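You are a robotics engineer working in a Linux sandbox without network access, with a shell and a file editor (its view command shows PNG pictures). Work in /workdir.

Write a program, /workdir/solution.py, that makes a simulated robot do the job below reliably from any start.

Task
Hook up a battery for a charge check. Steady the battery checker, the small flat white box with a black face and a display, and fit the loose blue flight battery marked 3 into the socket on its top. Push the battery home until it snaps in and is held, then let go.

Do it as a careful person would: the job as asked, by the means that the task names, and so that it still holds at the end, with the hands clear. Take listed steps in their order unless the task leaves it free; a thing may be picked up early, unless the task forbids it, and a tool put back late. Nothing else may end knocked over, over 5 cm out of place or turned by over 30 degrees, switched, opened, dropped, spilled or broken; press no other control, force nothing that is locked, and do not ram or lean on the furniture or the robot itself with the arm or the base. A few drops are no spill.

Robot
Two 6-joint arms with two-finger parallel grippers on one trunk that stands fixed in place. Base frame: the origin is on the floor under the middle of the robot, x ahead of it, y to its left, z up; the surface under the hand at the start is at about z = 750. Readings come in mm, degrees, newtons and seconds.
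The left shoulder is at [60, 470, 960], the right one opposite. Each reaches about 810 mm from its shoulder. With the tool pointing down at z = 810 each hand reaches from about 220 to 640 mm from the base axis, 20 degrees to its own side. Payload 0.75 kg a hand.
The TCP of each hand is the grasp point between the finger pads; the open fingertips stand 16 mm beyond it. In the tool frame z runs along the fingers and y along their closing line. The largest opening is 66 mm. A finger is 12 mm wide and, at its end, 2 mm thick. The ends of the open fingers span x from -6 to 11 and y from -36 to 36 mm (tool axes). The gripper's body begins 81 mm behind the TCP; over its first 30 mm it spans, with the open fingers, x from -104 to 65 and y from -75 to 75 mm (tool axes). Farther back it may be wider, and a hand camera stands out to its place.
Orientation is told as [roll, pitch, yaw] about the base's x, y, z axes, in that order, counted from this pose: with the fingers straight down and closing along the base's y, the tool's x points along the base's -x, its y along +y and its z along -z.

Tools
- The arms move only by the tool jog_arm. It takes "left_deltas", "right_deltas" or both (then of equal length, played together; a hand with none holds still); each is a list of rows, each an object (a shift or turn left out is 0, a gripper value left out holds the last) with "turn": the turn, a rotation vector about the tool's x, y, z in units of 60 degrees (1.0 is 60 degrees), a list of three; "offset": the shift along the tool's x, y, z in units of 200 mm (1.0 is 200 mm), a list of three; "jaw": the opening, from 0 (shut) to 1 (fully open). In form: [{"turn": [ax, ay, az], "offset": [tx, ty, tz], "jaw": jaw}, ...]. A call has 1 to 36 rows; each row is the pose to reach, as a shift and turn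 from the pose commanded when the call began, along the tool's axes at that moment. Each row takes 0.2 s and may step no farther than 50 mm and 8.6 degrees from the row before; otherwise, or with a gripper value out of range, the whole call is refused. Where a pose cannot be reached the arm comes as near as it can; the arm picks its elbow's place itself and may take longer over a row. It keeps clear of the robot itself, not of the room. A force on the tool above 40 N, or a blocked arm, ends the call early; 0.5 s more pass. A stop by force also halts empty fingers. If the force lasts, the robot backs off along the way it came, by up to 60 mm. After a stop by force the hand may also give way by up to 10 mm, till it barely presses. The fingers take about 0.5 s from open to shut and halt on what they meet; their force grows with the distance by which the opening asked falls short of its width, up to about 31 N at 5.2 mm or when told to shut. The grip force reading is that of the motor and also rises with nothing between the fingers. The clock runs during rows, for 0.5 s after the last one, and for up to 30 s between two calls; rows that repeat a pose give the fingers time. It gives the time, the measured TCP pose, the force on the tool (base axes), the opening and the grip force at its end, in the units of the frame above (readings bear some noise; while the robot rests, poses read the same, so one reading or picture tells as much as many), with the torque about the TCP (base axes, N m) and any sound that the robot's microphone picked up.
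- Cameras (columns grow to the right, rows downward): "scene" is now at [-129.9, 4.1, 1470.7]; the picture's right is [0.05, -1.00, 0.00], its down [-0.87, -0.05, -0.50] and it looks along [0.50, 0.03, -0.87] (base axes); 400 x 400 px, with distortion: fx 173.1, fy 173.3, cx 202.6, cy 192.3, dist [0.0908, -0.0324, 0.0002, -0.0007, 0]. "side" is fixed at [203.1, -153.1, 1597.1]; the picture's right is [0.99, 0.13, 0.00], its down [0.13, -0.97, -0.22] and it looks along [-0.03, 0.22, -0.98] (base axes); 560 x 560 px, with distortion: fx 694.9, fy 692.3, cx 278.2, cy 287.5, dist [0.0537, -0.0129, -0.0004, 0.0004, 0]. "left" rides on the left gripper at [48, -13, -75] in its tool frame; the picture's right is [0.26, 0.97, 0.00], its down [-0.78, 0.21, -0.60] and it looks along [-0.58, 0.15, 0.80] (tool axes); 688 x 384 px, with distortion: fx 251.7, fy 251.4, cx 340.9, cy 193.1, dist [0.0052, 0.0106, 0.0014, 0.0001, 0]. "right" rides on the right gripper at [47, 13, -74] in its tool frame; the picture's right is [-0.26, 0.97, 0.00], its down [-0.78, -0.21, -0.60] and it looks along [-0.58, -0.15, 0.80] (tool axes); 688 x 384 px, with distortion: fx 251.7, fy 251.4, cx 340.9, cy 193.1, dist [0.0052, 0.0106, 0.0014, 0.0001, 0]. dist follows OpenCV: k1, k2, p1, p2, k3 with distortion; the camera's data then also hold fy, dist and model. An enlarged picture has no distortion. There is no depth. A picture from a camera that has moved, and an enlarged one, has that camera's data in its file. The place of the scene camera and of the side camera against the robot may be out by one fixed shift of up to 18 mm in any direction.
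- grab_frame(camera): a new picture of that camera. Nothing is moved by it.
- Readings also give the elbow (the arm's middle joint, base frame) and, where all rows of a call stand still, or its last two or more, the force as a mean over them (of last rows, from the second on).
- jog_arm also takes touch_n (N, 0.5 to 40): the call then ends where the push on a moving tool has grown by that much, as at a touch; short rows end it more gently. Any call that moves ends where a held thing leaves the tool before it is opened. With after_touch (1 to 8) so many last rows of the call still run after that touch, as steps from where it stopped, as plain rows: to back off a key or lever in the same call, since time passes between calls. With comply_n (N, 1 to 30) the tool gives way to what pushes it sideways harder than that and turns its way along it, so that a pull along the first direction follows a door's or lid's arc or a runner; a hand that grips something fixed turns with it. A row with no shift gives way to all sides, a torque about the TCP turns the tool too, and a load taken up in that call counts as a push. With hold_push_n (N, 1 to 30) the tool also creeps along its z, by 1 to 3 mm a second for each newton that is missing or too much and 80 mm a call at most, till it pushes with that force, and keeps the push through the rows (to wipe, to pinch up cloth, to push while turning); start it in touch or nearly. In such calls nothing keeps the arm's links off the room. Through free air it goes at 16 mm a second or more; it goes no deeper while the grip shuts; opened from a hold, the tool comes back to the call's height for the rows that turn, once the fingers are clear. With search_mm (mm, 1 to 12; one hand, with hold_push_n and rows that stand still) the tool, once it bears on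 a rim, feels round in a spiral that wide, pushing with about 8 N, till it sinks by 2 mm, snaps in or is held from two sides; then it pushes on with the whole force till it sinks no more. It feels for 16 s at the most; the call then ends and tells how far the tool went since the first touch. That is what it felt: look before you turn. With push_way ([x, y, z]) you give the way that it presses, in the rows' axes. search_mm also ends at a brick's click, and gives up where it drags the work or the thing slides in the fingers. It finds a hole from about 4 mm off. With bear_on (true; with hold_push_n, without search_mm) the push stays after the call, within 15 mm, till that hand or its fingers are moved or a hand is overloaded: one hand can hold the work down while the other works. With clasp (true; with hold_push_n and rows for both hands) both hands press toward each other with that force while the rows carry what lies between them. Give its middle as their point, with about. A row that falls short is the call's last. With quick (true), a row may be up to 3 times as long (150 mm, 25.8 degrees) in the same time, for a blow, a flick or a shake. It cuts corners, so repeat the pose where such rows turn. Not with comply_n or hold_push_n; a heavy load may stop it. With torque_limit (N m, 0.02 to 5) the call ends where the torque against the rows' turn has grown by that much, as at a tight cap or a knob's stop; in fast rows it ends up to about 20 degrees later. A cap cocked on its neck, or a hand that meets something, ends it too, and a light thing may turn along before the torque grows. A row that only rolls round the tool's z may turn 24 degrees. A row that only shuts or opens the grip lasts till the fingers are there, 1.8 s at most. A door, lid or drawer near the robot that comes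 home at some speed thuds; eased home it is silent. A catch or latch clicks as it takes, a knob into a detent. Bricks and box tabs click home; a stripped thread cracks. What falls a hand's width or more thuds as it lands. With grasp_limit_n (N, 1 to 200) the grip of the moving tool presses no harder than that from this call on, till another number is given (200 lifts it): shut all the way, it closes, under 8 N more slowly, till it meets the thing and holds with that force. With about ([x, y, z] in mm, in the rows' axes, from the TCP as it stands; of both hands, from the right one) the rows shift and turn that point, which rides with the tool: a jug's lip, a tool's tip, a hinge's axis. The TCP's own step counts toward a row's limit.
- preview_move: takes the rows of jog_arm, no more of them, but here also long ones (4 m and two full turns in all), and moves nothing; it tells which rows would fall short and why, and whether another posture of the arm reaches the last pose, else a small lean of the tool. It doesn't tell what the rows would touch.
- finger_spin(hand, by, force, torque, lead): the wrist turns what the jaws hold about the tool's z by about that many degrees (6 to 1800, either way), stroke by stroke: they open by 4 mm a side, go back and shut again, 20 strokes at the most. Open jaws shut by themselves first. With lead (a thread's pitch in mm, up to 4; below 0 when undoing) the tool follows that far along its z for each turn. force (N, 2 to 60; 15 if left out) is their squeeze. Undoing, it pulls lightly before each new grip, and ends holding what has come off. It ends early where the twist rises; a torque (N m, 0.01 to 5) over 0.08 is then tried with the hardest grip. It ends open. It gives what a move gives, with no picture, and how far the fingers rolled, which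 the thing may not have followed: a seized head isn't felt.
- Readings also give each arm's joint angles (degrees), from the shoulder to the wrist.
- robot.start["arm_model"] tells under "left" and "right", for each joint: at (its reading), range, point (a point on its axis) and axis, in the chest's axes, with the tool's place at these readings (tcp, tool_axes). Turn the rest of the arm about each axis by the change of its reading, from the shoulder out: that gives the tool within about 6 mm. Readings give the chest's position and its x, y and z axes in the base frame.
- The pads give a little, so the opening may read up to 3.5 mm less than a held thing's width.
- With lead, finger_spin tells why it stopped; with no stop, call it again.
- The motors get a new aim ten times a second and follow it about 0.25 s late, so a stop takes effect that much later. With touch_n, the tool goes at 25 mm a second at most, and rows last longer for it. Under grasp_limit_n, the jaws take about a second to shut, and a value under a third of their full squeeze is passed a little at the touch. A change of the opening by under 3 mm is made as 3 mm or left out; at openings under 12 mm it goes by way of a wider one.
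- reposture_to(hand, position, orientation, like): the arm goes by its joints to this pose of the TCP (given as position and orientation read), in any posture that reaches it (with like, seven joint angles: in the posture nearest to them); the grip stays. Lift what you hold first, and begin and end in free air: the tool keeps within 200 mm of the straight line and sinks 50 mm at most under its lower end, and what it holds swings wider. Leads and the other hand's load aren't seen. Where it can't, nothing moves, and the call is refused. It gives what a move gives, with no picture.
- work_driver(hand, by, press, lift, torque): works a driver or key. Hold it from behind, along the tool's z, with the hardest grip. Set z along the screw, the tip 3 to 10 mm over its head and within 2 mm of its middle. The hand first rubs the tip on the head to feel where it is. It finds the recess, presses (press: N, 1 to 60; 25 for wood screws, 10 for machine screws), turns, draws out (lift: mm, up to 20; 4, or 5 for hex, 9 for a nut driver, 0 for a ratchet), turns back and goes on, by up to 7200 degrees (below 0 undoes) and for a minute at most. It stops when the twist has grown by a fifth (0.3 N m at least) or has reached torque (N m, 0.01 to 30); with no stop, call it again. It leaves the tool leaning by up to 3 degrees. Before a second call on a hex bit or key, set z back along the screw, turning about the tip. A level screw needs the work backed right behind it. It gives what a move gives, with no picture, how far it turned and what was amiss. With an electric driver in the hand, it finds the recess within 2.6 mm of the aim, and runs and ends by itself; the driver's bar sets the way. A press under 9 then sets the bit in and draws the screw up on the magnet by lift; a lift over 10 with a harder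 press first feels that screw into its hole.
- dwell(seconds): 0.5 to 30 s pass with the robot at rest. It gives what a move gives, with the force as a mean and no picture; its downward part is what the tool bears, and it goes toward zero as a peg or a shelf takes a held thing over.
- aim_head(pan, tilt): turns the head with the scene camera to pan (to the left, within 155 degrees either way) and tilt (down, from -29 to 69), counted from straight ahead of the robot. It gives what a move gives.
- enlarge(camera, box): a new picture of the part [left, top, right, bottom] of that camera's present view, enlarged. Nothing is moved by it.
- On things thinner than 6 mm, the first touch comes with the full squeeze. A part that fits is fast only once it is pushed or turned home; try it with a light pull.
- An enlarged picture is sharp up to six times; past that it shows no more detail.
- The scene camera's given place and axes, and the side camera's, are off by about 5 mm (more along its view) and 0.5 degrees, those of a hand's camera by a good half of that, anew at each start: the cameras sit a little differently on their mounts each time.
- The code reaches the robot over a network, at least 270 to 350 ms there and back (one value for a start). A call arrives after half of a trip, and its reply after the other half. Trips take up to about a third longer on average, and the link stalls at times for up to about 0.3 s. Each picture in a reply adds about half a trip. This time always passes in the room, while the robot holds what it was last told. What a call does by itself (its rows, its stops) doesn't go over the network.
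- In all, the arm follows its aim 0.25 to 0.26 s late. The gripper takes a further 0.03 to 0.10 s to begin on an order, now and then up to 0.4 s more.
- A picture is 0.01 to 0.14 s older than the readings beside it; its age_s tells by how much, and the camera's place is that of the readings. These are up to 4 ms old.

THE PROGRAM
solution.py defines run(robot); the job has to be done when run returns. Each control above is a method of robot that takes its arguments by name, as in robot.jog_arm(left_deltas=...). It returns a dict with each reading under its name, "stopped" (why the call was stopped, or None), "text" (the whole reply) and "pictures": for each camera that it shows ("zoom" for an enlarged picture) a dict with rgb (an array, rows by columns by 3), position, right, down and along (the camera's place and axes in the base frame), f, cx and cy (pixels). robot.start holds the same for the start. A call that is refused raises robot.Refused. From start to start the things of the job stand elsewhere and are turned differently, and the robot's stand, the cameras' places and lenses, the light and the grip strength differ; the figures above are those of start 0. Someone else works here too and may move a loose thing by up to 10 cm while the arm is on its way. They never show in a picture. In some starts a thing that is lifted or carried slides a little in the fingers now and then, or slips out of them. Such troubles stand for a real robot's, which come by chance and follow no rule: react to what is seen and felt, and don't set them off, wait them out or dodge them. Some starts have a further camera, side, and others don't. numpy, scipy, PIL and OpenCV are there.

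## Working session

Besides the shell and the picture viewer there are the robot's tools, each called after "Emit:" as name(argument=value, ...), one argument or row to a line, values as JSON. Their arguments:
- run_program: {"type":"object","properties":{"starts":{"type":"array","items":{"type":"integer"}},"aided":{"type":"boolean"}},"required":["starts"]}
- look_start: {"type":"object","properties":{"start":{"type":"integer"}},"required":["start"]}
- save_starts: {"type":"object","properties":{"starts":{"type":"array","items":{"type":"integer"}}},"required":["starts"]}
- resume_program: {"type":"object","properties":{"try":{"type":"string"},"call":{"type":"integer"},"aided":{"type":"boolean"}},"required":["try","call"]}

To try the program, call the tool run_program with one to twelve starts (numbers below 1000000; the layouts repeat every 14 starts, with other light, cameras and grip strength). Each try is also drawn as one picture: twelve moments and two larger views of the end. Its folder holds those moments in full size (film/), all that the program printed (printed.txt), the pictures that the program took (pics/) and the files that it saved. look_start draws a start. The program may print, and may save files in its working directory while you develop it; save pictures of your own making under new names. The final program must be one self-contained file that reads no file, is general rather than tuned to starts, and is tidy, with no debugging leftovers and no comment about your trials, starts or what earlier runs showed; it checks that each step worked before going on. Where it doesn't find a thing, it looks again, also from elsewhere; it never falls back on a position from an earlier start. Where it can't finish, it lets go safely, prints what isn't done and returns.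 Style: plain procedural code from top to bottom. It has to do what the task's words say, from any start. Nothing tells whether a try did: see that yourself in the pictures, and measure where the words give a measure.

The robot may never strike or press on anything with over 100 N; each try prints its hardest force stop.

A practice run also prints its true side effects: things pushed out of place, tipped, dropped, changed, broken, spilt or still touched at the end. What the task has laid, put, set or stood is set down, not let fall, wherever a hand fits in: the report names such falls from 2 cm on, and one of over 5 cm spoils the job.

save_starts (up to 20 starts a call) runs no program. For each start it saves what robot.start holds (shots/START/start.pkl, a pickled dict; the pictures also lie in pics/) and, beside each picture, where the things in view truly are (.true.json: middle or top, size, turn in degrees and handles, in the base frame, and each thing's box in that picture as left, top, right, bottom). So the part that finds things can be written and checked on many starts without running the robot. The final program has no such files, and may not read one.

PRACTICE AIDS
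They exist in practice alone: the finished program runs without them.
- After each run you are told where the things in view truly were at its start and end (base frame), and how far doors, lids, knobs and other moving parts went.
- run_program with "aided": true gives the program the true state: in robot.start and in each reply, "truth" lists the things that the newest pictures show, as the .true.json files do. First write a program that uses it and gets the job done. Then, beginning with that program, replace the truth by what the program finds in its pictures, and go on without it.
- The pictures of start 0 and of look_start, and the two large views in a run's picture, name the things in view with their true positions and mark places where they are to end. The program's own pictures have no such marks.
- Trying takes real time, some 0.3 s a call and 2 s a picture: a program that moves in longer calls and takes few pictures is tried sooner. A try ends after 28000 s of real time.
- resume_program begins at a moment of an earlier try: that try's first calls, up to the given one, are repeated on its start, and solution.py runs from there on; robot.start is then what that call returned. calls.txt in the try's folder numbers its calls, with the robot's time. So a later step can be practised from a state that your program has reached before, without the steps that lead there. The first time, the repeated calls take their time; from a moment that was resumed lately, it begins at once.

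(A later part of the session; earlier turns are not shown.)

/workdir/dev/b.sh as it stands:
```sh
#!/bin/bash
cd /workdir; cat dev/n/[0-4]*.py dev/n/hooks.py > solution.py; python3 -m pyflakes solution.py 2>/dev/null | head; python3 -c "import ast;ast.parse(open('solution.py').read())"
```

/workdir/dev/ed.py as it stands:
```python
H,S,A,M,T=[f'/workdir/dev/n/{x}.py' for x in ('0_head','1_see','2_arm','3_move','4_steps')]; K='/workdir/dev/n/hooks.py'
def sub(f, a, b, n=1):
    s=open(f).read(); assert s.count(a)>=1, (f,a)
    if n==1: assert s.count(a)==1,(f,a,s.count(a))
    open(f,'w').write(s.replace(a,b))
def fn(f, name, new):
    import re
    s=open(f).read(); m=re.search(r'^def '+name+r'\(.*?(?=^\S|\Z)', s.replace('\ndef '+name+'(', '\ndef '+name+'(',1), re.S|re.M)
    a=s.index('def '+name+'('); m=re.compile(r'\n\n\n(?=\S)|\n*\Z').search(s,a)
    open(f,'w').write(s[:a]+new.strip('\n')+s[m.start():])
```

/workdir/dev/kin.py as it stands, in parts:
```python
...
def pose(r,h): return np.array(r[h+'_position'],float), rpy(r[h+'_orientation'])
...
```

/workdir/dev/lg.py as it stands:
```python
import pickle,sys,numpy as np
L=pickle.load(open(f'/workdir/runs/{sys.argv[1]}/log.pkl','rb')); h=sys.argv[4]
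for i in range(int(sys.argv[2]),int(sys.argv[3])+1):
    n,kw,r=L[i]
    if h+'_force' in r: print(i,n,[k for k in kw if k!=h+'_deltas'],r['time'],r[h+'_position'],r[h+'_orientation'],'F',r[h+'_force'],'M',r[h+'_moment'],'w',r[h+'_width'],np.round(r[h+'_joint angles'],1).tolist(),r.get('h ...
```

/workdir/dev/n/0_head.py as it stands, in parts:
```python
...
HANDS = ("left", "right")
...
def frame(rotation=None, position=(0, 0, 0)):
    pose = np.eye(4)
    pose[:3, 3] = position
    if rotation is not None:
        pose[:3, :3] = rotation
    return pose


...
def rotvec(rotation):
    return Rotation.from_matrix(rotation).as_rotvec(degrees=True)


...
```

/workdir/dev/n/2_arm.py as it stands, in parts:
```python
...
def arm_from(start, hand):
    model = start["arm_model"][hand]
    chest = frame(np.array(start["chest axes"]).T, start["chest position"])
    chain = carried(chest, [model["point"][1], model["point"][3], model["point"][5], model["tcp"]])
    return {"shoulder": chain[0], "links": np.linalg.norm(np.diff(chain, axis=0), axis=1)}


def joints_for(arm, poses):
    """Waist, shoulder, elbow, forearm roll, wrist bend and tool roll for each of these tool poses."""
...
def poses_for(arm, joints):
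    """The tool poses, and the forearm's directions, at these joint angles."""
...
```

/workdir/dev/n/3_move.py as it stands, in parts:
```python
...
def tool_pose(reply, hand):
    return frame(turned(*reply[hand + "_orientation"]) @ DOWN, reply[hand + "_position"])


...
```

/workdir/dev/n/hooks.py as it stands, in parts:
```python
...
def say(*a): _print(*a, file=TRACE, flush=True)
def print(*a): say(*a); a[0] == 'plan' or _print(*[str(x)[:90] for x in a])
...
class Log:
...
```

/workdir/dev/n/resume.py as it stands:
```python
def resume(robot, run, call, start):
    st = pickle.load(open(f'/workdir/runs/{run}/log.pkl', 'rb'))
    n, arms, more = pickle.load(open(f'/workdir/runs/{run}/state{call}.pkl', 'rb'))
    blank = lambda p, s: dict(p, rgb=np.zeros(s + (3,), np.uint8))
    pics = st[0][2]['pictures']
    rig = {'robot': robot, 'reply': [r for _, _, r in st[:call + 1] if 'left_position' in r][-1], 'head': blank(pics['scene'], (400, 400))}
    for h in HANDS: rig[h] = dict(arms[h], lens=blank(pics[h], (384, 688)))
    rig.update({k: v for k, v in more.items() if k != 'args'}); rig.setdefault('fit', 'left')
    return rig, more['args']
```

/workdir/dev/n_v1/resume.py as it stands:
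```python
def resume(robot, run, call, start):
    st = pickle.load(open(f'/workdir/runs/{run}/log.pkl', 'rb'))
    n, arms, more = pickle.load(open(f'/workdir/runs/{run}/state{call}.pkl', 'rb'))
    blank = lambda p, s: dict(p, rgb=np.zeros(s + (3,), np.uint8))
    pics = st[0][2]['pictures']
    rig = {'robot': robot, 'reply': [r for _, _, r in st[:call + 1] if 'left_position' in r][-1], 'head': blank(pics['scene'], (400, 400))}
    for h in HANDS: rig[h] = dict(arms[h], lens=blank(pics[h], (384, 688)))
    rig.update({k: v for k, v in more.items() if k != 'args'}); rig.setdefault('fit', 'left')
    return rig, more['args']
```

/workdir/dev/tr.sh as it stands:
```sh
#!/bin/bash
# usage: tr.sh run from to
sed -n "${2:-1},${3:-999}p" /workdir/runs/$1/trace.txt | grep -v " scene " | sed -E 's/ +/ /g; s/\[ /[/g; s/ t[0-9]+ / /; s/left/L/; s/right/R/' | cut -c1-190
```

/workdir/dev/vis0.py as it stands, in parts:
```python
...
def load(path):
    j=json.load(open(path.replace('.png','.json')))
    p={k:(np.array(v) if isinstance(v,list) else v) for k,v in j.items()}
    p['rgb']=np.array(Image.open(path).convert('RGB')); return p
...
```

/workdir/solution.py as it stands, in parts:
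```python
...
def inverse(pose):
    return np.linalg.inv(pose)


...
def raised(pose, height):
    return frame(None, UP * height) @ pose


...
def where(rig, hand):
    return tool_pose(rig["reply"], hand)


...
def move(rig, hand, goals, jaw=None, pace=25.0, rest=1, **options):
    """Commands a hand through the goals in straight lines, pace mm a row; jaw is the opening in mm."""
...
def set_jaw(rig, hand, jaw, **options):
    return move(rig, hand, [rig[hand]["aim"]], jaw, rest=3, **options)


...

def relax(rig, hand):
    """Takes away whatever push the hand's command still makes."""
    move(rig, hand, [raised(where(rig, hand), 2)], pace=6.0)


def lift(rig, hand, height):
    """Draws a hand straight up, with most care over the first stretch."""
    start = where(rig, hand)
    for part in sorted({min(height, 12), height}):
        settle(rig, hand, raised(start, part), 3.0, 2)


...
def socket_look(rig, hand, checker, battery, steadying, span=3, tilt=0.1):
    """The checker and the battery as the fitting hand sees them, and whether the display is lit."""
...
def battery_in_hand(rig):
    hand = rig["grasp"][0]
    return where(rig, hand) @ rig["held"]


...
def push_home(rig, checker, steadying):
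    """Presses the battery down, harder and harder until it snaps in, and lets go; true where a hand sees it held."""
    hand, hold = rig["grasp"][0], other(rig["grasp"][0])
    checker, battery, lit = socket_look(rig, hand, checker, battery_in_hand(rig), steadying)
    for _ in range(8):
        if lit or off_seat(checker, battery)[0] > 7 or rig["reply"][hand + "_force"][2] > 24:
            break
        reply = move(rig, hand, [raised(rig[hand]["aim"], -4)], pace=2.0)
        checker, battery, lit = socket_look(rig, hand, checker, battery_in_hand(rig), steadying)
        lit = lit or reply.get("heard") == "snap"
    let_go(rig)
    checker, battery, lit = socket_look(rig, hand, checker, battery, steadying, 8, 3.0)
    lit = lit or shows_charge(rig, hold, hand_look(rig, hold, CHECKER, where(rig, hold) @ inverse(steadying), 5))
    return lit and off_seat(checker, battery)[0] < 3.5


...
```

View /tmp/m.jpg

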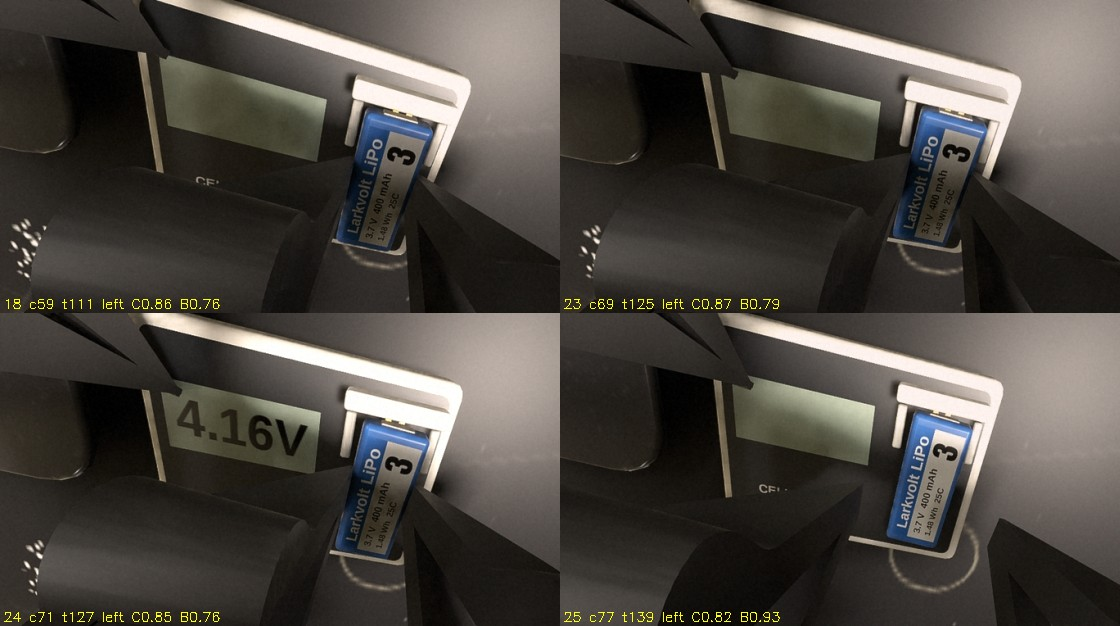

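```bash
cd /workdir && cat dev/k6.py; cat > dev/s1.py <<'EOF'
import pickle,sys,glob,numpy as np
src=''.join(open(f).read() for f in sorted(glob.glob('/workdir/dev/n/[0-4]*.py'))); exec(src)
np.set_printoptions(precision=2,suppress=True,linewidth=200)
def jac(arm,q):
    P=poses_for(arm,np.vstack([q,q+0.01*np.eye(6)]))[0]
    return np.array([np.r_[(p[:3,3]-P[0][:3,3])/1000, np.radians(rotvec(p[:3,:3]@P[0][:3,:3].T))] for p in P[1:]]).T/np.radians(0.01)
for run in sys.argv[1:]:
    L=pickle.load(open(f'/workdir/runs/{run}/log.pkl','rb')); st=L[0][2]
    for h in HANDS:
        arm=arm_from(st,h); aim=tool_pose(st,h); X=[];Y=[]
        for n,kw,r in L[1:]:
            if n=='jog_arm' and h+'_deltas' in kw:
                row=kw[h+'_deltas'][-1]
                aim=aim@frame(Rotation.from_rotvec(np.array(row['turn'])*60,degrees=True).as_matrix(),np.array(row['offset'])*200)
                if r['stopped']: aim=tool_pose(r,h); continue
                qa,q=joints_for(arm,[aim,tool_pose(r,h)])
                X.append(qa-q); Y.append(-jac(arm,q).T@np.r_[r[h+'_force'],r[h+'_moment']])
        X=np.array(X);Y=np.array(Y)
        out=[]
        for j in range(6):
            A=np.c_[X[:,j],np.ones(len(X))]; c=np.linalg.lstsq(A,Y[:,j],rcond=None)[0]; out.append((c[0],c[1],np.std(A@c-Y[:,j]),np.std(Y[:,j])))
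        print(run,h,len(X),'k',np.array(out)[:,0],'b',np.array(out)[:,1],'res',np.array(out)[:,2],'sd',np.array(out)[:,3])
EOF
python3 dev/s1.py 020_start0 020_start7 020_start8 020_start10 019_start2
```

```text
import pickle,sys,numpy as np,glob
src=''.join(open(f).read() for f in sorted(glob.glob('/workdir/dev/n/[0-4]*.py'))); exec(src)
np.set_printoptions(precision=2,suppress=True,linewidth=200)
run,h,a,b=sys.argv[1],sys.argv[2],int(sys.argv[3]),int(sys.argv[4])
L=pickle.load(open(f'/workdir/runs/{run}/log.pkl','rb')); st=L[0][2]
arm=arm_from(st,h); aim=tool_pose(st,h); q0=None;a0=None
for i,(n,kw,r) in enumerate(L[1:],1):
    if n=='jog_arm' and h+'_deltas' in kw:
        row=kw[h+'_deltas'][-1]
        aim=aim@frame(Rotation.from_rotvec(np.array(row['turn'])*60,degrees=True).as_matrix(),np.array(row['offset'])*200)
        if r['stopped']: aim=tool_pose(r,h)
        qa,q=joints_for(arm,[aim,tool_pose(r,h)])
        if a<=i<=b: print(i,r['time'],'daim',qa-a0,'dq',q-q0,'lead',qa-q)
        q0,a0=q,qa
020_start0 left 39 k [1.07 1.77 4.15 0.11 0.62 0.1 ] b [ 0.04 -1.06 -0.6   0.06 -0.1  -0.01] res [0.34 2.7  3.1  0.11 2.58 0.03] sd [0.37 3.27 3.64 0.12 2.6  0.04]
020_start0 right 13 k [0.74 2.31 6.39 0.7  5.96 0.03] b [-0.07  0.02 -0.38  0.22  1.51  0.01] res [1.   0.99 1.11 0.68 0.97 0.05] sd [1.01 2.86 2.3  0.71 1.91 0.05]
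020_start7 left 75 k [ 2.2   1.52  2.84  0.18  1.02 -0.03] b [ 0.24 -0.81 -0.73  0.11  0.11 -0.01] res [0.49 2.44 3.1  0.16 2.42 0.04] sd [0.55 2.9  3.41 0.17 2.49 0.04]
020_start7 right 36 k [2.73 0.93 5.09 0.07 8.55 0.03] b [-0.78 -0.09 -2.14  0.19  1.   -0.01] res [2.06 1.36 2.96 0.45 2.83 0.04] sd [2.1  1.66 3.48 0.45 3.35 0.04]
020_start8 left 44 k [ 0.93  1.47  5.75  0.12 -0.37  0.  ] b [ 0.09 -0.76 -0.17  0.05  0.17 -0.  ] res [0.29 2.45 2.91 0.13 2.33 0.04] sd [0.31 2.92 3.59 0.13 2.34 0.04]
020_start8 right 16 k [-3.7   2.12  6.75  0.95 -2.12 -0.01] b [-0.04 -0.06 -1.52 -0.22 -0.41  0.01] res [0.7  0.81 0.81 0.5  1.02 0.04] sd [0.79 2.2  2.31 0.62 1.16 0.04]
020_start10 left 41 k [ 1.35  2.82  5.31 -0.11  1.51 -0.04] b [ 0.31 -1.55 -0.66 -0.08  0.34  0.04] res [0.42 1.25 1.64 0.18 1.09 0.06] sd [0.46 3.5  2.32 0.19 1.23 0.06]
020_start10 right 14 k [6.79 1.23 3.6  1.32 3.2  0.02] b [-1.09  1.02 -3.44  0.44 -1.48  0.02] res [1.21 1.51 2.78 0.27 2.94 0.03] sd [1.35 2.15 3.15 0.41 3.09 0.03]
019_start2 left 40 k [ 0.86  2.52  4.54  0.09  0.07 -0.03] b [ 0.15 -0.13 -0.38  0.02 -0.1   0.  ] res [0.53 1.26 1.66 0.22 1.33 0.05] sd [0.55 2.76 2.2  0.23 1.33 0.06]
019_start2 right 70 k [0.69 1.37 6.23 0.19 0.43 0.02] b [-0.09 -0.12 -1.2  -0.1   0.07  0.02] res [0.46 1.85 2.54 0.21 2.25 0.06] sd [0.47 2.49 3.41 0.22 2.25 0.06]
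```

```bash
cd /workdir && cat > dev/n/x7.py <<'EOF'
def run(robot):
    robot = Log(robot)
    rig, args = resume(robot, '020_start7', 58, 0)
    L = pickle.load(open('/workdir/runs/020_start7/log.pkl', 'rb'))
    for n, kw, r in L[59:73]:
        if n == 'jog_arm':
            row = kw['left_deltas'][-1]
            rig['left']['aim'] = rig['left']['aim'] @ frame(Rotation.from_rotvec(np.array(row['turn'])*60, degrees=True).as_matrix(), np.array(row['offset'])*200)
            rig['reply'] = r
    checker, steadying = args
    battery = battery_in_hand(rig)
    for jaw in (None, 17, 21, 25, 30, 35, 40):
        r = set_jaw(rig, 'left', jaw)
        checker, battery, lit = socket_look(rig, 'left', checker, battery, steadying)
        print(jaw, r['left_width'], r['left_grip_force'], r['left_position'], r.get('heard'), lit)
EOF
cat dev/n/[0-4]*.py dev/n/hooks.py dev/n/resume.py dev/n/x7.py > solution.py
```

```text
(no output)
```

Emit:
resume_program(
  try="020_start7",
  call=72,
)

```text
start 7: the program ran to its end; ended at 151 s after 14 calls; force stops 0; side effects: checker is still touched; picture: runs/021_start7/film.png
truly, at the start (base frame, mm): battery checker middle [380.0, -37.0, 764.0], turned 178.0 degrees; white remote elevator stick middle [515.0, 230.0, 803.0], turned to 0.0 degrees (shut 0.0, open 22.0); white remote left steering trim button middle [495.0, 243.0, 786.0], slid to -0.0 (shut 0.0, open 1.0); white remote right steering trim button middle [496.0, 230.0, 786.0], slid to -0.0 (shut 0.0, open 1.0); white remote flight mode switch middle [490.0, 276.0, 787.0], slid to 4.0 (shut 0.0, open 8.0); white remote nose-up trim button middle [503.0, 254.0, 786.0], slid to -0.0 (shut 0.0, open 1.0); white remote aileron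 gimbal middle [515.0, 230.0, 786.0], turned to 0.0 degrees (shut -22.0, open 22.0); white remote throttle stick middle [502.0, 319.0, 802.0], turned to -0.0 degrees (shut 0.0, open 32.0); white remote nose-down trim button middle [516.0, 256.0, 786.0], slid to -0.0 (shut 0.0, open 1.0); white remote power button middle [508.0, 276.0, 786.0], slid to -0.0 (shut 0.0, open 1.0); white remote light button middle [499.0, 299.0, 786.0], slid to -0.0 (shut 0.0, open 1.0); white remote right turning trim button middle [489.0, 308.0, 786.0], slid to -0.0 (shut 0.0, open 1.0); white remote rate button middle [512.0, 298.0, 786.0], slid to -0.0 (shut 0.0, open 1.0); white remote left turning trim button middle [488.0, 321.0, 786.0], slid to -0.0 (shut 0.0, open 1.0); remote control middle [488.0, 274.0, 768.0], turned -85.0 degrees; white remote rudder gimbal middle [508.0, 320.0, 786.0], turned to 0.0 degrees (shut -22.0, open 22.0)
truly, at the end (base frame, mm): battery checker middle [383.0, -43.0, 764.0], turned -178.0 degrees; number 3 flight battery middle [354.0, -41.0, 774.0], turned 179.0 degrees; bench scale tare button middle [474.0, -155.0, 769.0], slid to -0.0 (shut 0.0, open 2.0); bench scale middle [560.0, -100.0, 759.0], turned -90.0 degrees; balsa offcut middle [689.0, -44.0, 753.0], turned -98.0 degrees; balsa sheet middle [540.0, -330.0, 753.0], turned -96.0 degrees; white remote right steering trim button middle [496.0, 230.0, 786.0], slid to -0.0 (shut 0.0, open 1.0); port sport plane propeller middle [711.0, 50.0, 796.0], turned to -0.0 degrees (shut 0.0, open 360.0); white remote aileron gimbal middle [515.0, 230.0, 786.0], turned to 0.0 degrees (shut -22.0, open 22.0); white remote elevator stick middle [515.0, 230.0, 803.0], turned to 0.0 degrees (shut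 0.0, open 22.0); white remote left steering trim button middle [495.0, 243.0, 786.0], slid to -0.0 (shut 0.0, open 1.0); white remote nose-up trim button middle [503.0, 254.0, 786.0], slid to -0.0 (shut 0.0, open 1.0); thrust stand knob middle [759.0, -47.0, 784.0], turned to 0.0 degrees (shut 0.0, open 180.0); white remote nose-down trim button middle [516.0, 256.0, 786.0], slid to -0.0 (shut 0.0, open 1.0); thrust stand switch middle [759.0, -155.0, 780.0], slid to 0.0 (shut 0.0, open 10.0); white remote flight mode switch middle [490.0, 276.0, 787.0], slid to 4.0 (shut 0.0, open 8.0)
truly, parts that move: white remote elevator stick turns from 0 (shut) to 22 (open) degrees: 0 at the start, 0 to 0 on the way, 0 at the end; white remote left steering trim button slides from 0 (shut) to 1 (open) mm: -0 at the start, -0 to -0 on the way, -0 at the end; white remote right steering trim button slides from 0 (shut) to 1 (open) mm: -0 at the start, -0 to -0 on the way, -0 at the end; white remote flight mode switch slides from 0 (shut) to 8 (open) mm: 4 at the start, 4 to 4 on the way, 4 at the end; white remote nose-up trim button slides from 0 (shut) to 1 (open) mm: -0 at the start, -0 to -0 on the way, -0 at the end; white remote aileron gimbal turns from -22 (shut) to 22 (open) degrees: 0 at the start, 0 to 0 on the way, 0 at the end; white remote throttle stick turns from 0 (shut) to 32 (open) degrees: -0 at the start, -0 to -0 on the way, -0 at the end; white remote nose-down trim button slides from 0 (shut) to 1 (open) mm: -0 at the start, -0 to -0 on the way, -0 at the end
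None 18.9 32.9 [355.0, -37.7, 790.7] None True
17 19.2 11.8 [355.1, -38.1, 793.1] pop False
21 21.5 0.0 [355.5, -38.5, 796.3] None False
25 25.2 0.0 [355.5, -38.3, 794.3] None False
30 30.3 0.0 [354.9, -37.7, 794.2] None False
35 35.1 0.0 [355.0, -37.7, 795.5] None False
40 40.3 0.1 [354.4, -37.0, 791.8] None False
```

```bash
cd /workdir && python3 dev/lg.py 021_start7 0 14 left; python3 - <<'EOF'
import pickle
L=pickle.load(open('/workdir/runs/021_start7/log.pkl','rb'))
print(L[3][1]); print(L[3][2]['text']); print(L[4][2]['text'][:300]); print(L[4][2].keys())
EOF
dev/tr.sh 021_start7 | cut -c1-150
```

```text
0 c2 L C0.85 B0.78 C [384.4 -42.7 751.6] -176.3 rel [0. -3.3 -0.3] [1.8 1.1 -2.9] tip [1.8 -1.5 2.7] F [5.5 -9.2 1. ] LIT
None 18.9 32.9 [355.0, -37.7, 790.7] None True
 ! 3 ['heard: pop']
1 c4 L C0.87 B0.78 C [384.5 -42.3 751.5] -176.3 rel [-0.2 -2.9 2. ] [1.8 1. -2.9] tip [1.9 -0.7 5.2] F [10. -19.1 -0.7]
17 19.2 11.8 [355.1, -38.1, 793.1] pop False
2 c6 L C0.86 B0.91 C [384.2 -42.5 751.5] -176.4 rel [0.2 -3.3 -1.5] [1.8 1. -2.6] tip [1.3 -0.5 8.4] F [11.1 -22.3 -0. ]
21 21.5 0.0 [355.5, -38.5, 796.3] None False
3 c8 L C0.85 B0.89 C [384.4 -42.4 751.5] -176.3 rel [0.1 -3.3 -1.5] [1.9 1. -2.7] tip [1.5 -0.6 6.4] F [-8.8 17.1 0.2]
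25 25.2 0.0 [355.5, -38.3, 794.3] None False
4 c10 L C0.86 B0.92 C [384.3 -42.3 751.6] -176.3 rel [0.1 -3.3 -1.4] [1.9 0.9 -2.7] tip [1.9 -1.1 6.2] F [9.7 -19.5 -1.1]
30 30.3 0.0 [354.9, -37.7, 794.2] None False
5 c12 L C0.87 B0.91 C [384.3 -42.5 751.5] -176.3 rel [0.1 -3.3 -1.4] [1.9 0.9 -2.7] tip [1.9 -1.3 7.6] F [7.7 -14.4 -0.3]
35 35.1 0.0 [355.0, -37.7, 795.5] None False
6 c14 L C0.85 B0.90 C [384.3 -42.2 751.6] -176.3 rel [0.1 -3.2 -1.2] [1.9 0.9 -2.7] tip [2.3 -1.8 3.8] F [-4.9 9.2 0.1]
40 40.3 0.1 [354.4, -37.0, 791.8] None FalseTraceback (most recent call last):
  File "/workdir/dev/lg.py", line 2, in <module>
    L=pickle.load(open(f'/workdir/runs/{sys.argv[1]}/log.pkl','rb')); h=sys.argv[4]
                  ~~~~^^^^^^^^^^^^^^^^^^^^^^^^^^^^^^^^^^^^^^^^^^^^^
FileNotFoundError: [Errno 2] No such file or directory: '/workdir/runs/021_start7/log.pkl'
Traceback (most recent call last):
  File "<stdin>", line 2, in <module>
FileNotFoundError: [Errno 2] No such file or directory: '/workdir/runs/021_start7/log.pkl'
```

```bash
cd /workdir && cat > dev/n/x7.py <<'EOF'
def run(robot):
    robot = Log(robot)
    rig, args = resume(robot, '020_start7', 58, 0)
    L = pickle.load(open('/workdir/runs/020_start7/log.pkl', 'rb'))
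    for n, kw, r in L[59:73]:
        if n == 'jog_arm':
            row = kw['left_deltas'][-1]
            rig['left']['aim'] = rig['left']['aim'] @ frame(Rotation.from_rotvec(np.array(row['turn'])*60, degrees=True).as_matrix(), np.array(row['offset'])*200)
            rig['reply'] = r
    def show(tag, r): say(tag, r['time'], r['left_position'], r['left_orientation'], r['left_joint angles'], r['left_force'], r['left_moment'], r['left_width'], r.get('heard'))
    for k in range(4): show('dwell', robot.dwell(seconds=0.5))
    for k in range(2): show('still', set_jaw(rig, 'left', None))
    show('open', set_jaw(rig, 'left', 40))
    for k in range(5): show('dwell', robot.dwell(seconds=0.5))
    for k in range(4): show('still', set_jaw(rig, 'left', None))
    for k in range(4): show('same', set_jaw(rig, 'left', 40))
    show('up', move(rig, 'left', [raised(rig['left']['aim'], 20)]))
    for k in range(5): show('dwell', robot.dwell(seconds=0.5))
    for k in range(3): show('still', set_jaw(rig, 'left', None))
    for k in range(4): show('jaw', set_jaw(rig, 'left', 30 + 10 * (k % 2)))
EOF
cat dev/n/[0-4]*.py dev/n/hooks.py dev/n/resume.py dev/n/x7.py > solution.py
```

```text
(no output)
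```

Emit:
resume_program(
  try="020_start7",
  call=72,
)

```text
start 7: the program ran to its end; ended at 182 s after 33 calls; force stops 0; side effects: checker is still touched; picture: runs/022_start7/film.png
truly, at the start (base frame, mm): battery checker middle [380.0, -37.0, 764.0], turned 178.0 degrees; white remote elevator stick middle [515.0, 230.0, 803.0], turned to 0.0 degrees (shut 0.0, open 22.0); white remote left steering trim button middle [495.0, 243.0, 786.0], slid to -0.0 (shut 0.0, open 1.0); white remote right steering trim button middle [496.0, 230.0, 786.0], slid to -0.0 (shut 0.0, open 1.0); white remote flight mode switch middle [490.0, 276.0, 787.0], slid to 4.0 (shut 0.0, open 8.0); white remote nose-up trim button middle [503.0, 254.0, 786.0], slid to -0.0 (shut 0.0, open 1.0); white remote aileron gimbal middle [515.0, 230.0, 786.0], turned to 0.0 degrees (shut -22.0, open 22.0); white remote throttle stick middle [502.0, 319.0, 802.0], turned to -0.0 degrees (shut 0.0, open 32.0); white remote nose-down trim button middle [516.0, 256.0, 786.0], slid to -0.0 (shut 0.0, open 1.0); white remote power button middle [508.0, 276.0, 786.0], slid to -0.0 (shut 0.0, open 1.0); white remote light button middle [499.0, 299.0, 786.0], slid to -0.0 (shut 0.0, open 1.0); white remote right turning trim button middle [489.0, 308.0, 786.0], slid to -0.0 (shut 0.0, open 1.0); white remote rate button middle [512.0, 298.0, 786.0], slid to -0.0 (shut 0.0, open 1.0); white remote left turning trim button middle [488.0, 321.0, 786.0], slid to -0.0 (shut 0.0, open 1.0); remote control middle [488.0, 274.0, 768.0], turned -85.0 degrees; white remote rudder gimbal middle [508.0, 320.0, 786.0], turned to 0.0 degrees (shut -22.0, open 22.0)
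truly, at the end (base frame, mm): battery checker middle [383.0, -42.0, 764.0], turned -178.0 degrees; number 3 flight battery middle [355.0, -41.0, 774.0], turned 179.0 degrees; bench scale middle [560.0, -100.0, 759.0], turned -90.0 degrees; balsa offcut middle [689.0, -44.0, 753.0], turned -98.0 degrees; balsa sheet middle [540.0, -330.0, 753.0], turned -96.0 degrees; white remote right steering trim button middle [496.0, 230.0, 786.0], slid to -0.0 (shut 0.0, open 1.0); port sport plane propeller middle [711.0, 50.0, 796.0], turned to -0.0 degrees (shut 0.0, open 360.0); white remote aileron gimbal middle [515.0, 230.0, 786.0], turned to 0.0 degrees (shut -22.0, open 22.0); white remote elevator stick middle [515.0, 230.0, 803.0], turned to 0.0 degrees (shut 0.0, open 22.0); white remote left steering trim button middle [495.0, 243.0, 786.0], slid to -0.0 (shut 0.0, open 1.0); white remote nose-up trim button middle [503.0, 254.0, 786.0], slid to -0.0 (shut 0.0, open 1.0); thrust stand knob middle [759.0, -47.0, 784.0], turned to 0.0 degrees (shut 0.0, open 180.0); white remote nose-down trim button middle [516.0, 256.0, 786.0], slid to -0.0 (shut 0.0, open 1.0); white remote flight mode switch middle [490.0, 276.0, 787.0], slid to 4.0 (shut 0.0, open 8.0); thrust stand switch middle [759.0, -155.0, 780.0], slid to 0.0 (shut 0.0, open 10.0); remote control middle [488.0, 274.0, 768.0], turned -85.0 degrees
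truly, parts that move: white remote elevator stick turns from 0 (shut) to 22 (open) degrees: 0 at the start, 0 to 0 on the way, 0 at the end; white remote left steering trim button slides from 0 (shut) to 1 (open) mm: -0 at the start, -0 to -0 on the way, -0 at the end; white remote right steering trim button slides from 0 (shut) to 1 (open) mm: -0 at the start, -0 to -0 on the way, -0 at the end; white remote flight mode switch slides from 0 (shut) to 8 (open) mm: 4 at the start, 4 to 4 on the way, 4 at the end; white remote nose-up trim button slides from 0 (shut) to 1 (open) mm: -0 at the start, -0 to -0 on the way, -0 at the end; white remote aileron gimbal turns from -22 (shut) to 22 (open) degrees: 0 at the start, 0 to 0 on the way, 0 at the end; white remote throttle stick turns from 0 (shut) to 32 (open) degrees: -0 at the start, -0 to -0 on the way, -0 at the end; white remote nose-down trim button slides from 0 (shut) to 1 (open) mm: -0 at the start, -0 to -0 on the way, -0 at the end
```

```bash
cd /workdir && sed 's/, / /g' runs/022_start7/trace.txt
```

```text
dwell 131.0 [355.0 -37.7 790.7] [0.4 2.3 91.2] [59.3 59.7 0.0 43.6 1.6 74.8 150.1] [-6.2 9.0 1.2] [-0.37 -0.03 0.11] 18.9 None
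dwell 132.3 [355.1 -37.7 790.7] [0.4 2.3 91.2] [59.3 59.8 0.0 43.6 1.5 74.8 150.1] [-5.1 6.6 0.6] [-0.37 0.0 0.07] 18.9 None
dwell 133.7 [355.1 -37.7 790.7] [0.4 2.2 91.2] [59.3 59.8 0.0 43.6 1.5 74.9 150.1] [-5.4 7.2 2.1] [-0.33 0.0 0.06] 18.9 None
dwell 135.1 [355.1 -37.7 790.7] [0.4 2.2 91.2] [59.3 59.8 0.0 43.6 1.5 74.9 150.1] [-4.4 5.7 1.0] [-0.3 0.04 0.04] 18.9 None
still 136.7 [355.2 -37.7 790.7] [0.4 2.2 91.2] [59.3 59.8 0.0 43.6 1.5 74.9 150.1] [-3.2 7.5 0.5] [-0.28 0.06 0.05] 18.9 None
still 138.4 [355.2 -37.7 790.7] [0.4 2.2 91.2] [59.3 59.8 0.0 43.5 1.5 74.9 150.1] [-3.6 4.8 1.8] [-0.23 0.06 0.02] 18.9 None
   ! 7 ['heard: pop']
open 140.9 [355.0 -37.2 788.1] [0.4 2.3 91.2] [59.3 59.8 0.0 44.1 1.5 74.3 150.1] [12.0 -19.7 0.6] [0.31 0.19 0.03] 40.0 pop
dwell 142.3 [355.0 -37.1 790.8] [0.5 2.0 91.1] [59.3 59.8 0.0 43.6 1.5 75.1 150.1] [-11.7 20.0 -0.5] [-0.34 -0.16 0.02] 40.0 None
dwell 143.6 [355.1 -37.3 791.1] [0.5 2.1 91.1] [59.3 59.8 0.0 43.5 1.5 75.1 150.1] [-10.6 16.9 -0.7] [-0.29 -0.2 -0.02] 40.0 None
dwell 145.1 [355.1 -37.4 791.4] [0.4 2.1 91.1] [59.3 59.8 0.0 43.4 1.5 75.1 150.1] [-9.5 15.1 0.2] [-0.3 -0.13 0.03] 40.0 None
dwell 146.5 [355.2 -37.5 791.5] [0.4 2.1 91.1] [59.3 59.8 0.0 43.4 1.5 75.2 150.1] [-7.7 12.7 0.5] [-0.25 -0.17 -0.02] 40.0 None
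dwell 147.9 [355.3 -37.7 791.7] [0.4 2.2 91.1] [59.3 59.8 0.0 43.3 1.5 75.2 150.1] [-6.5 11.3 0.0] [-0.24 -0.16 0.02] 40.0 None
still 149.5 [355.3 -37.8 791.8] [0.4 2.2 91.1] [59.3 59.8 0.0 43.3 1.5 75.2 150.1] [-5.3 9.8 -0.1] [-0.24 -0.11 0.01] 40.0 None
still 151.2 [355.4 -37.9 791.9] [0.4 2.2 91.1] [59.3 59.8 0.0 43.2 1.5 75.2 150.1] [-5.6 8.6 -0.8] [-0.17 -0.12 -0.02] 40.0 None
still 152.9 [355.4 -37.9 792.0] [0.4 2.2 91.1] [59.3 59.8 0.0 43.2 1.5 75.2 150.1] [-4.0 7.3 -0.2] [-0.17 -0.08 0.0] 40.0 None
still 154.6 [355.4 -38.0 792.1] [0.4 2.2 91.1] [59.3 59.8 0.0 43.2 1.5 75.2 150.1] [-3.8 6.9 0.4] [-0.18 -0.07 0.01] 40.0 None
same 156.2 [355.4 -38.0 792.1] [0.4 2.2 91.1] [59.3 59.8 0.0 43.2 1.5 75.2 150.1] [-3.3 6.0 -0.6] [-0.13 -0.07 -0.02] 40.0 None
same 157.9 [355.4 -38.0 792.1] [0.4 2.2 91.1] [59.3 59.8 0.0 43.1 1.5 75.2 150.1] [-2.8 4.1 -0.4] [-0.13 -0.07 -0.02] 40.0 None
same 159.6 [355.4 -38.1 792.1] [0.4 2.2 91.1] [59.3 59.9 0.0 43.1 1.5 75.3 150.1] [-2.1 4.6 0.3] [-0.09 -0.08 0.02] 40.0 None
same 161.2 [355.4 -38.1 792.1] [0.4 2.2 91.1] [59.3 59.9 0.0 43.1 1.5 75.3 150.1] [-2.2 3.4 0.3] [-0.13 -0.04 -0.03] 40.0 None
up 162.5 [354.3 -34.0 797.3] [0.9 0.7 91.0] [59.3 59.9 0.0 42.1 1.2 77.8 150.1] [-7.3 11.4 -4.7] [-0.36 -0.13 0.0] 40.0 None
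dwell 163.8 [354.4 -34.2 797.6] [0.9 0.8 91.0] [59.3 59.9 0.0 42.0 1.2 77.8 150.1] [-5.3 10.0 -4.8] [-0.33 -0.13 0.01] 40.0 None
dwell 165.3 [354.6 -34.4 798.1] [0.8 0.8 91.0] [59.3 59.8 0.0 42.0 1.2 77.9 150.1] [-4.7 7.9 -3.6] [-0.32 -0.1 0.0] 40.0 None
dwell 166.6 [354.8 -34.6 798.5] [0.8 0.9 91.0] [59.3 59.8 0.0 41.9 1.2 77.9 150.1] [1.5 -3.9 -3.7] [-0.13 -0.02 0.01] 40.0 None
dwell 168.0 [354.9 -34.7 798.9] [0.8 0.9 91.0] [59.3 59.8 0.0 41.9 1.2 77.9 150.1] [-0.8 0.0 -4.1] [-0.23 -0.04 0.0] 40.0 None
dwell 169.4 [355.1 -34.5 799.2] [0.8 0.9 91.0] [59.3 59.8 0.0 41.9 1.2 77.9 150.1] [-0.4 -0.8 -3.0] [-0.19 -0.06 0.0] 40.0 None
still 171.1 [355.2 -34.6 799.6] [0.7 1.0 91.1] [59.3 59.7 0.0 41.9 1.2 77.9 150.1] [0.8 -2.5 -3.2] [-0.18 -0.01 0.0] 40.0 None
still 172.7 [355.3 -34.9 800.0] [0.7 1.0 91.1] [59.3 59.7 0.0 41.8 1.2 77.9 150.1] [0.7 -1.1 -3.7] [-0.2 -0.05 -0.01] 40.0 None
still 174.4 [355.4 -35.0 800.3] [0.7 1.0 91.1] [59.3 59.7 0.0 41.8 1.2 77.9 150.1] [1.5 -2.6 -3.1] [-0.16 -0.04 0.01] 40.0 None
jaw 176.0 [355.4 -34.8 801.6] [0.7 1.0 91.1] [59.3 59.7 0.0 41.6 1.2 78.2 150.1] [-8.4 15.5 -3.9] [-0.33 -0.2 0.04] 30.0 None
jaw 177.9 [356.2 -34.9 800.7] [0.4 1.0 91.0] [59.3 59.6 0.0 41.8 0.9 77.8 150.1] [12.6 -20.5 -1.2] [0.26 0.23 -0.03] 40.0 None
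jaw 179.7 [356.1 -34.9 800.8] [0.4 1.0 91.0] [59.3 59.6 0.0 41.9 0.9 77.8 150.1] [5.0 -7.4 -2.6] [-0.15 -0.05 -0.02] 30.0 None
jaw 181.4 [355.9 -34.7 801.4] [0.4 0.9 91.0] [59.3 59.6 0.0 41.8 0.9 78.0 150.1] [-6.9 10.1 -3.4] [-0.33 -0.18 0.02] 40.0 None
```

```bash
cd /workdir && cat > /tmp/e.py <<'EOF'
exec(open('/workdir/dev/ed.py').read())
fn(A+'' if False else M,'relax','''
def relax(rig, hand, left=0.0):
    """Takes away the push that the hand's command makes, all but the left-over millimetres of it."""
    move(rig, hand, [raised(where(rig, hand), 2 - left)], pace=6.0)


def bear_down(rig, hand, start):
    """Presses a little harder, and steers back against any sideways drift from the start pose."""
    now = where(rig, hand)
    back = raised(start, now[2, 3] - start[2, 3]) @ inverse(now)
    return move(rig, hand, [raised(back @ rig[hand]["aim"], -4)], pace=2.0)
''')
sub(T,'''    relax(rig, hand)
    rig["grasp"] = None
''','''    relax(rig, hand, 6)
    rig["grasp"] = None
''')
sub(T,'''    for _ in range(8):
        if lit or off_seat''','''    start = where(rig, hand)
    for _ in range(9):
        if lit or off_seat''')
sub(T,'reply = move(rig, hand, [raised(rig[hand]["aim"], -4)], pace=2.0)','reply = bear_down(rig, hand, start)')
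EOF
python3 /tmp/e.py; cat > dev/n/x7.py <<'EOF'
def run(robot):
    robot = Log(robot)
    rig, args = resume(robot, '020_start7', 58, 0)
    print(push_home(rig, *args))
    pickle.dump(robot.L, open('log.pkl', 'wb'))
EOF
cat dev/n/[0-4]*.py dev/n/hooks.py dev/n/resume.py dev/n/x7.py > solution.py
```

```text
(no output)
```

Emit:
resume_program(
  try="020_start7",
  call=58,
)

```text
start 7: the program ran to its end; ended at 138 s after 19 calls; force stops 0; side effects: checker is still touched; picture: runs/023_start7/film.png
truly, at the start (base frame, mm): battery checker middle [380.0, -37.0, 764.0], turned 178.0 degrees; white remote elevator stick middle [515.0, 230.0, 803.0], turned to 0.0 degrees (shut 0.0, open 22.0); white remote left steering trim button middle [495.0, 243.0, 786.0], slid to -0.0 (shut 0.0, open 1.0); white remote right steering trim button middle [496.0, 230.0, 786.0], slid to -0.0 (shut 0.0, open 1.0); white remote flight mode switch middle [490.0, 276.0, 787.0], slid to 4.0 (shut 0.0, open 8.0); white remote nose-up trim button middle [503.0, 254.0, 786.0], slid to -0.0 (shut 0.0, open 1.0); white remote aileron gimbal middle [515.0, 230.0, 786.0], turned to 0.0 degrees (shut -22.0, open 22.0); white remote throttle stick middle [502.0, 319.0, 802.0], turned to -0.0 degrees (shut 0.0, open 32.0); white remote nose-down trim button middle [516.0, 256.0, 786.0], slid to -0.0 (shut 0.0, open 1.0); white remote power button middle [508.0, 276.0, 786.0], slid to -0.0 (shut 0.0, open 1.0); white remote light button middle [499.0, 299.0, 786.0], slid to -0.0 (shut 0.0, open 1.0); white remote right turning trim button middle [489.0, 308.0, 786.0], slid to -0.0 (shut 0.0, open 1.0); white remote rate button middle [512.0, 298.0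, 786.0], slid to -0.0 (shut 0.0, open 1.0); white remote left turning trim button middle [488.0, 321.0, 786.0], slid to -0.0 (shut 0.0, open 1.0); remote control middle [488.0, 274.0, 768.0], turned -85.0 degrees; white remote rudder gimbal middle [508.0, 320.0, 786.0], turned to 0.0 degrees (shut -22.0, open 22.0)
truly, at the end (base frame, mm): battery checker middle [381.0, -39.0, 764.0], turned 180.0 degrees; number 3 flight battery middle [353.0, -37.0, 775.0], turned 179.0 degrees; bench scale tare button middle [474.0, -155.0, 769.0], slid to -0.0 (shut 0.0, open 2.0); bench scale middle [560.0, -100.0, 759.0], turned -90.0 degrees; balsa offcut middle [689.0, -44.0, 753.0], turned -98.0 degrees; balsa sheet middle [540.0, -330.0, 753.0], turned -96.0 degrees; white remote right steering trim button middle [496.0, 230.0, 786.0], slid to -0.0 (shut 0.0, open 1.0); port sport plane propeller middle [711.0, 50.0, 796.0], turned to -0.0 degrees (shut 0.0, open 360.0); white remote aileron gimbal middle [515.0, 230.0, 786.0], turned to 0.0 degrees (shut -22.0, open 22.0); white remote elevator stick middle [515.0, 230.0, 803.0], turned to 0.0 degrees (shut 0.0, open 22.0); white remote left steering trim button middle [495.0, 243.0, 786.0], slid to -0.0 (shut 0.0, open 1.0); white remote nose-up trim button middle [503.0, 254.0, 786.0], slid to -0.0 (shut 0.0, open 1.0); thrust stand knob middle [759.0, -47.0, 784.0], turned to 0.0 degrees (shut 0.0, open 180.0); white remote nose-down trim button middle [516.0, 256.0, 786.0], slid to -0.0 (shut 0.0, open 1.0); white remote flight mode switch middle [490.0, 276.0, 787.0], slid to 4.0 (shut 0.0, open 8.0); thrust stand switch middle [759.0, -155.0, 780.0], slid to 0.0 (shut 0.0, open 10.0)
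truly, parts that move: white remote elevator stick turns from 0 (shut) to 22 (open) degrees: 0 at the start, 0 to 0 on the way, 0 at the end; white remote left steering trim button slides from 0 (shut) to 1 (open) mm: -0 at the start, -0 to -0 on the way, -0 at the end; white remote right steering trim button slides from 0 (shut) to 1 (open) mm: -0 at the start, -0 to -0 on the way, -0 at the end; white remote flight mode switch slides from 0 (shut) to 8 (open) mm: 4 at the start, 4 to 4 on the way, 4 at the end; white remote nose-up trim button slides from 0 (shut) to 1 (open) mm: -0 at the start, -0 to -0 on the way, -0 at the end; white remote aileron gimbal turns from -22 (shut) to 22 (open) degrees: 0 at the start, 0 to 0 on the way, 0 at the end; white remote throttle stick turns from 0 (shut) to 32 (open) degrees: -0 at the start, -0 to -0 on the way, -0 at the end; white remote nose-down trim button slides from 0 (shut) to 1 (open) mm: -0 at the start, -0 to -0 on the way, -0 at the end
True
```

```bash
cd /workdir && dev/tr.sh 023_start7
```

```text
-- push_home c0
0 c1 L C0.86 B0.78 C [382. -37.6 751.4] -179.4 rel [-0.3 -3.1 1.4] [-0.1 -0. -0.2] tip [1.2 -0.8 4.3] F [-3.5 5.1 -0.3]
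1 c3 L C0.85 B0.80 C [381.9 -37.9 751.4] -179.2 rel [-0.3 -2.9 1. ] [0.1 0.1 -0.4] tip [1.3 -0.7 4.2] F [-7.8 12.9 1.9]
2 c5 L C0.86 B0.78 C [382.2 -38.4 751.7] -178.8 rel [-0.4 -2.7 1. ] [0.5 0.2 -0.8] tip [1.2 -0.4 3.6] F [-7.6 13.4 5.8]
3 c7 L C0.86 B0.79 C [382.3 -38.6 751.3] -178.7 rel [-0.3 -2.9 1.2] [0.4 0.4 -0.9] tip [1.4 -0.6 4.3] F [12.4 -21.1 2.3]
4 c9 L C0.86 B0.80 C [382.4 -38.7 751.2] -178.7 rel [-0.3 -3. 1. ] [0.4 0.4 -0.9] tip [1.4 -0.6 4.3] F [12.7 -20.2 5.1]
5 c11 L C0.87 B0.79 C [382.3 -38.8 751.6] -178.6 rel [-0.3 -2.9 0.9] [0.2 0.1 -1.1] tip [1.2 -0.5 3.8] F [11.6 -20. 7.1]
 ! 12 ['heard: snap']
6 c13 L C0.87 B0.79 C [382.8 -39. 751.4] -178.5 rel [0.1 -3.4 -0.2] [0.4 0.1 -0.9] tip [1.6 -1. 2.9] F [-8.1 17.1 12.4] LIT
letgo [0.3 -0.4 0. ] [0.1 0.1 1.2] [0.3 2.1 5.5] [-0.7 1.5 10.7] [0. 1.1 35.5]
7 c19 L C0.83 B0.93 C [382.4 -39. 751.5] -178.5 rel [0.1 -2.7 -0.3] [2.4 0.2 -0.9] tip [1.8 -2.3 38.3] F [-0.2 1.1 -7.9] LIT
True
```

```bash
cd /workdir && dev/b.sh; cat > dev/sum.sh <<'EOF'
#!/bin/bash
for d in /workdir/runs/$1_start*; do echo "== $(basename $d): $(grep -c -- '-- carry_on' $d/trace.txt) rounds; $(grep -E 'Setback|While|pop|thud|Not done|stopped|slip' $d/trace.txt | cut -c1-90 | tr '\n' '|')"; grep '^plan' $d/trace.txt | cut -c1-40 | tr '\n' '|'; grep '^depth' $d/trace.txt | tr '\n' ' '; echo; done
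EOF
chmod +x dev/sum.sh
```

```text
(no output)
```

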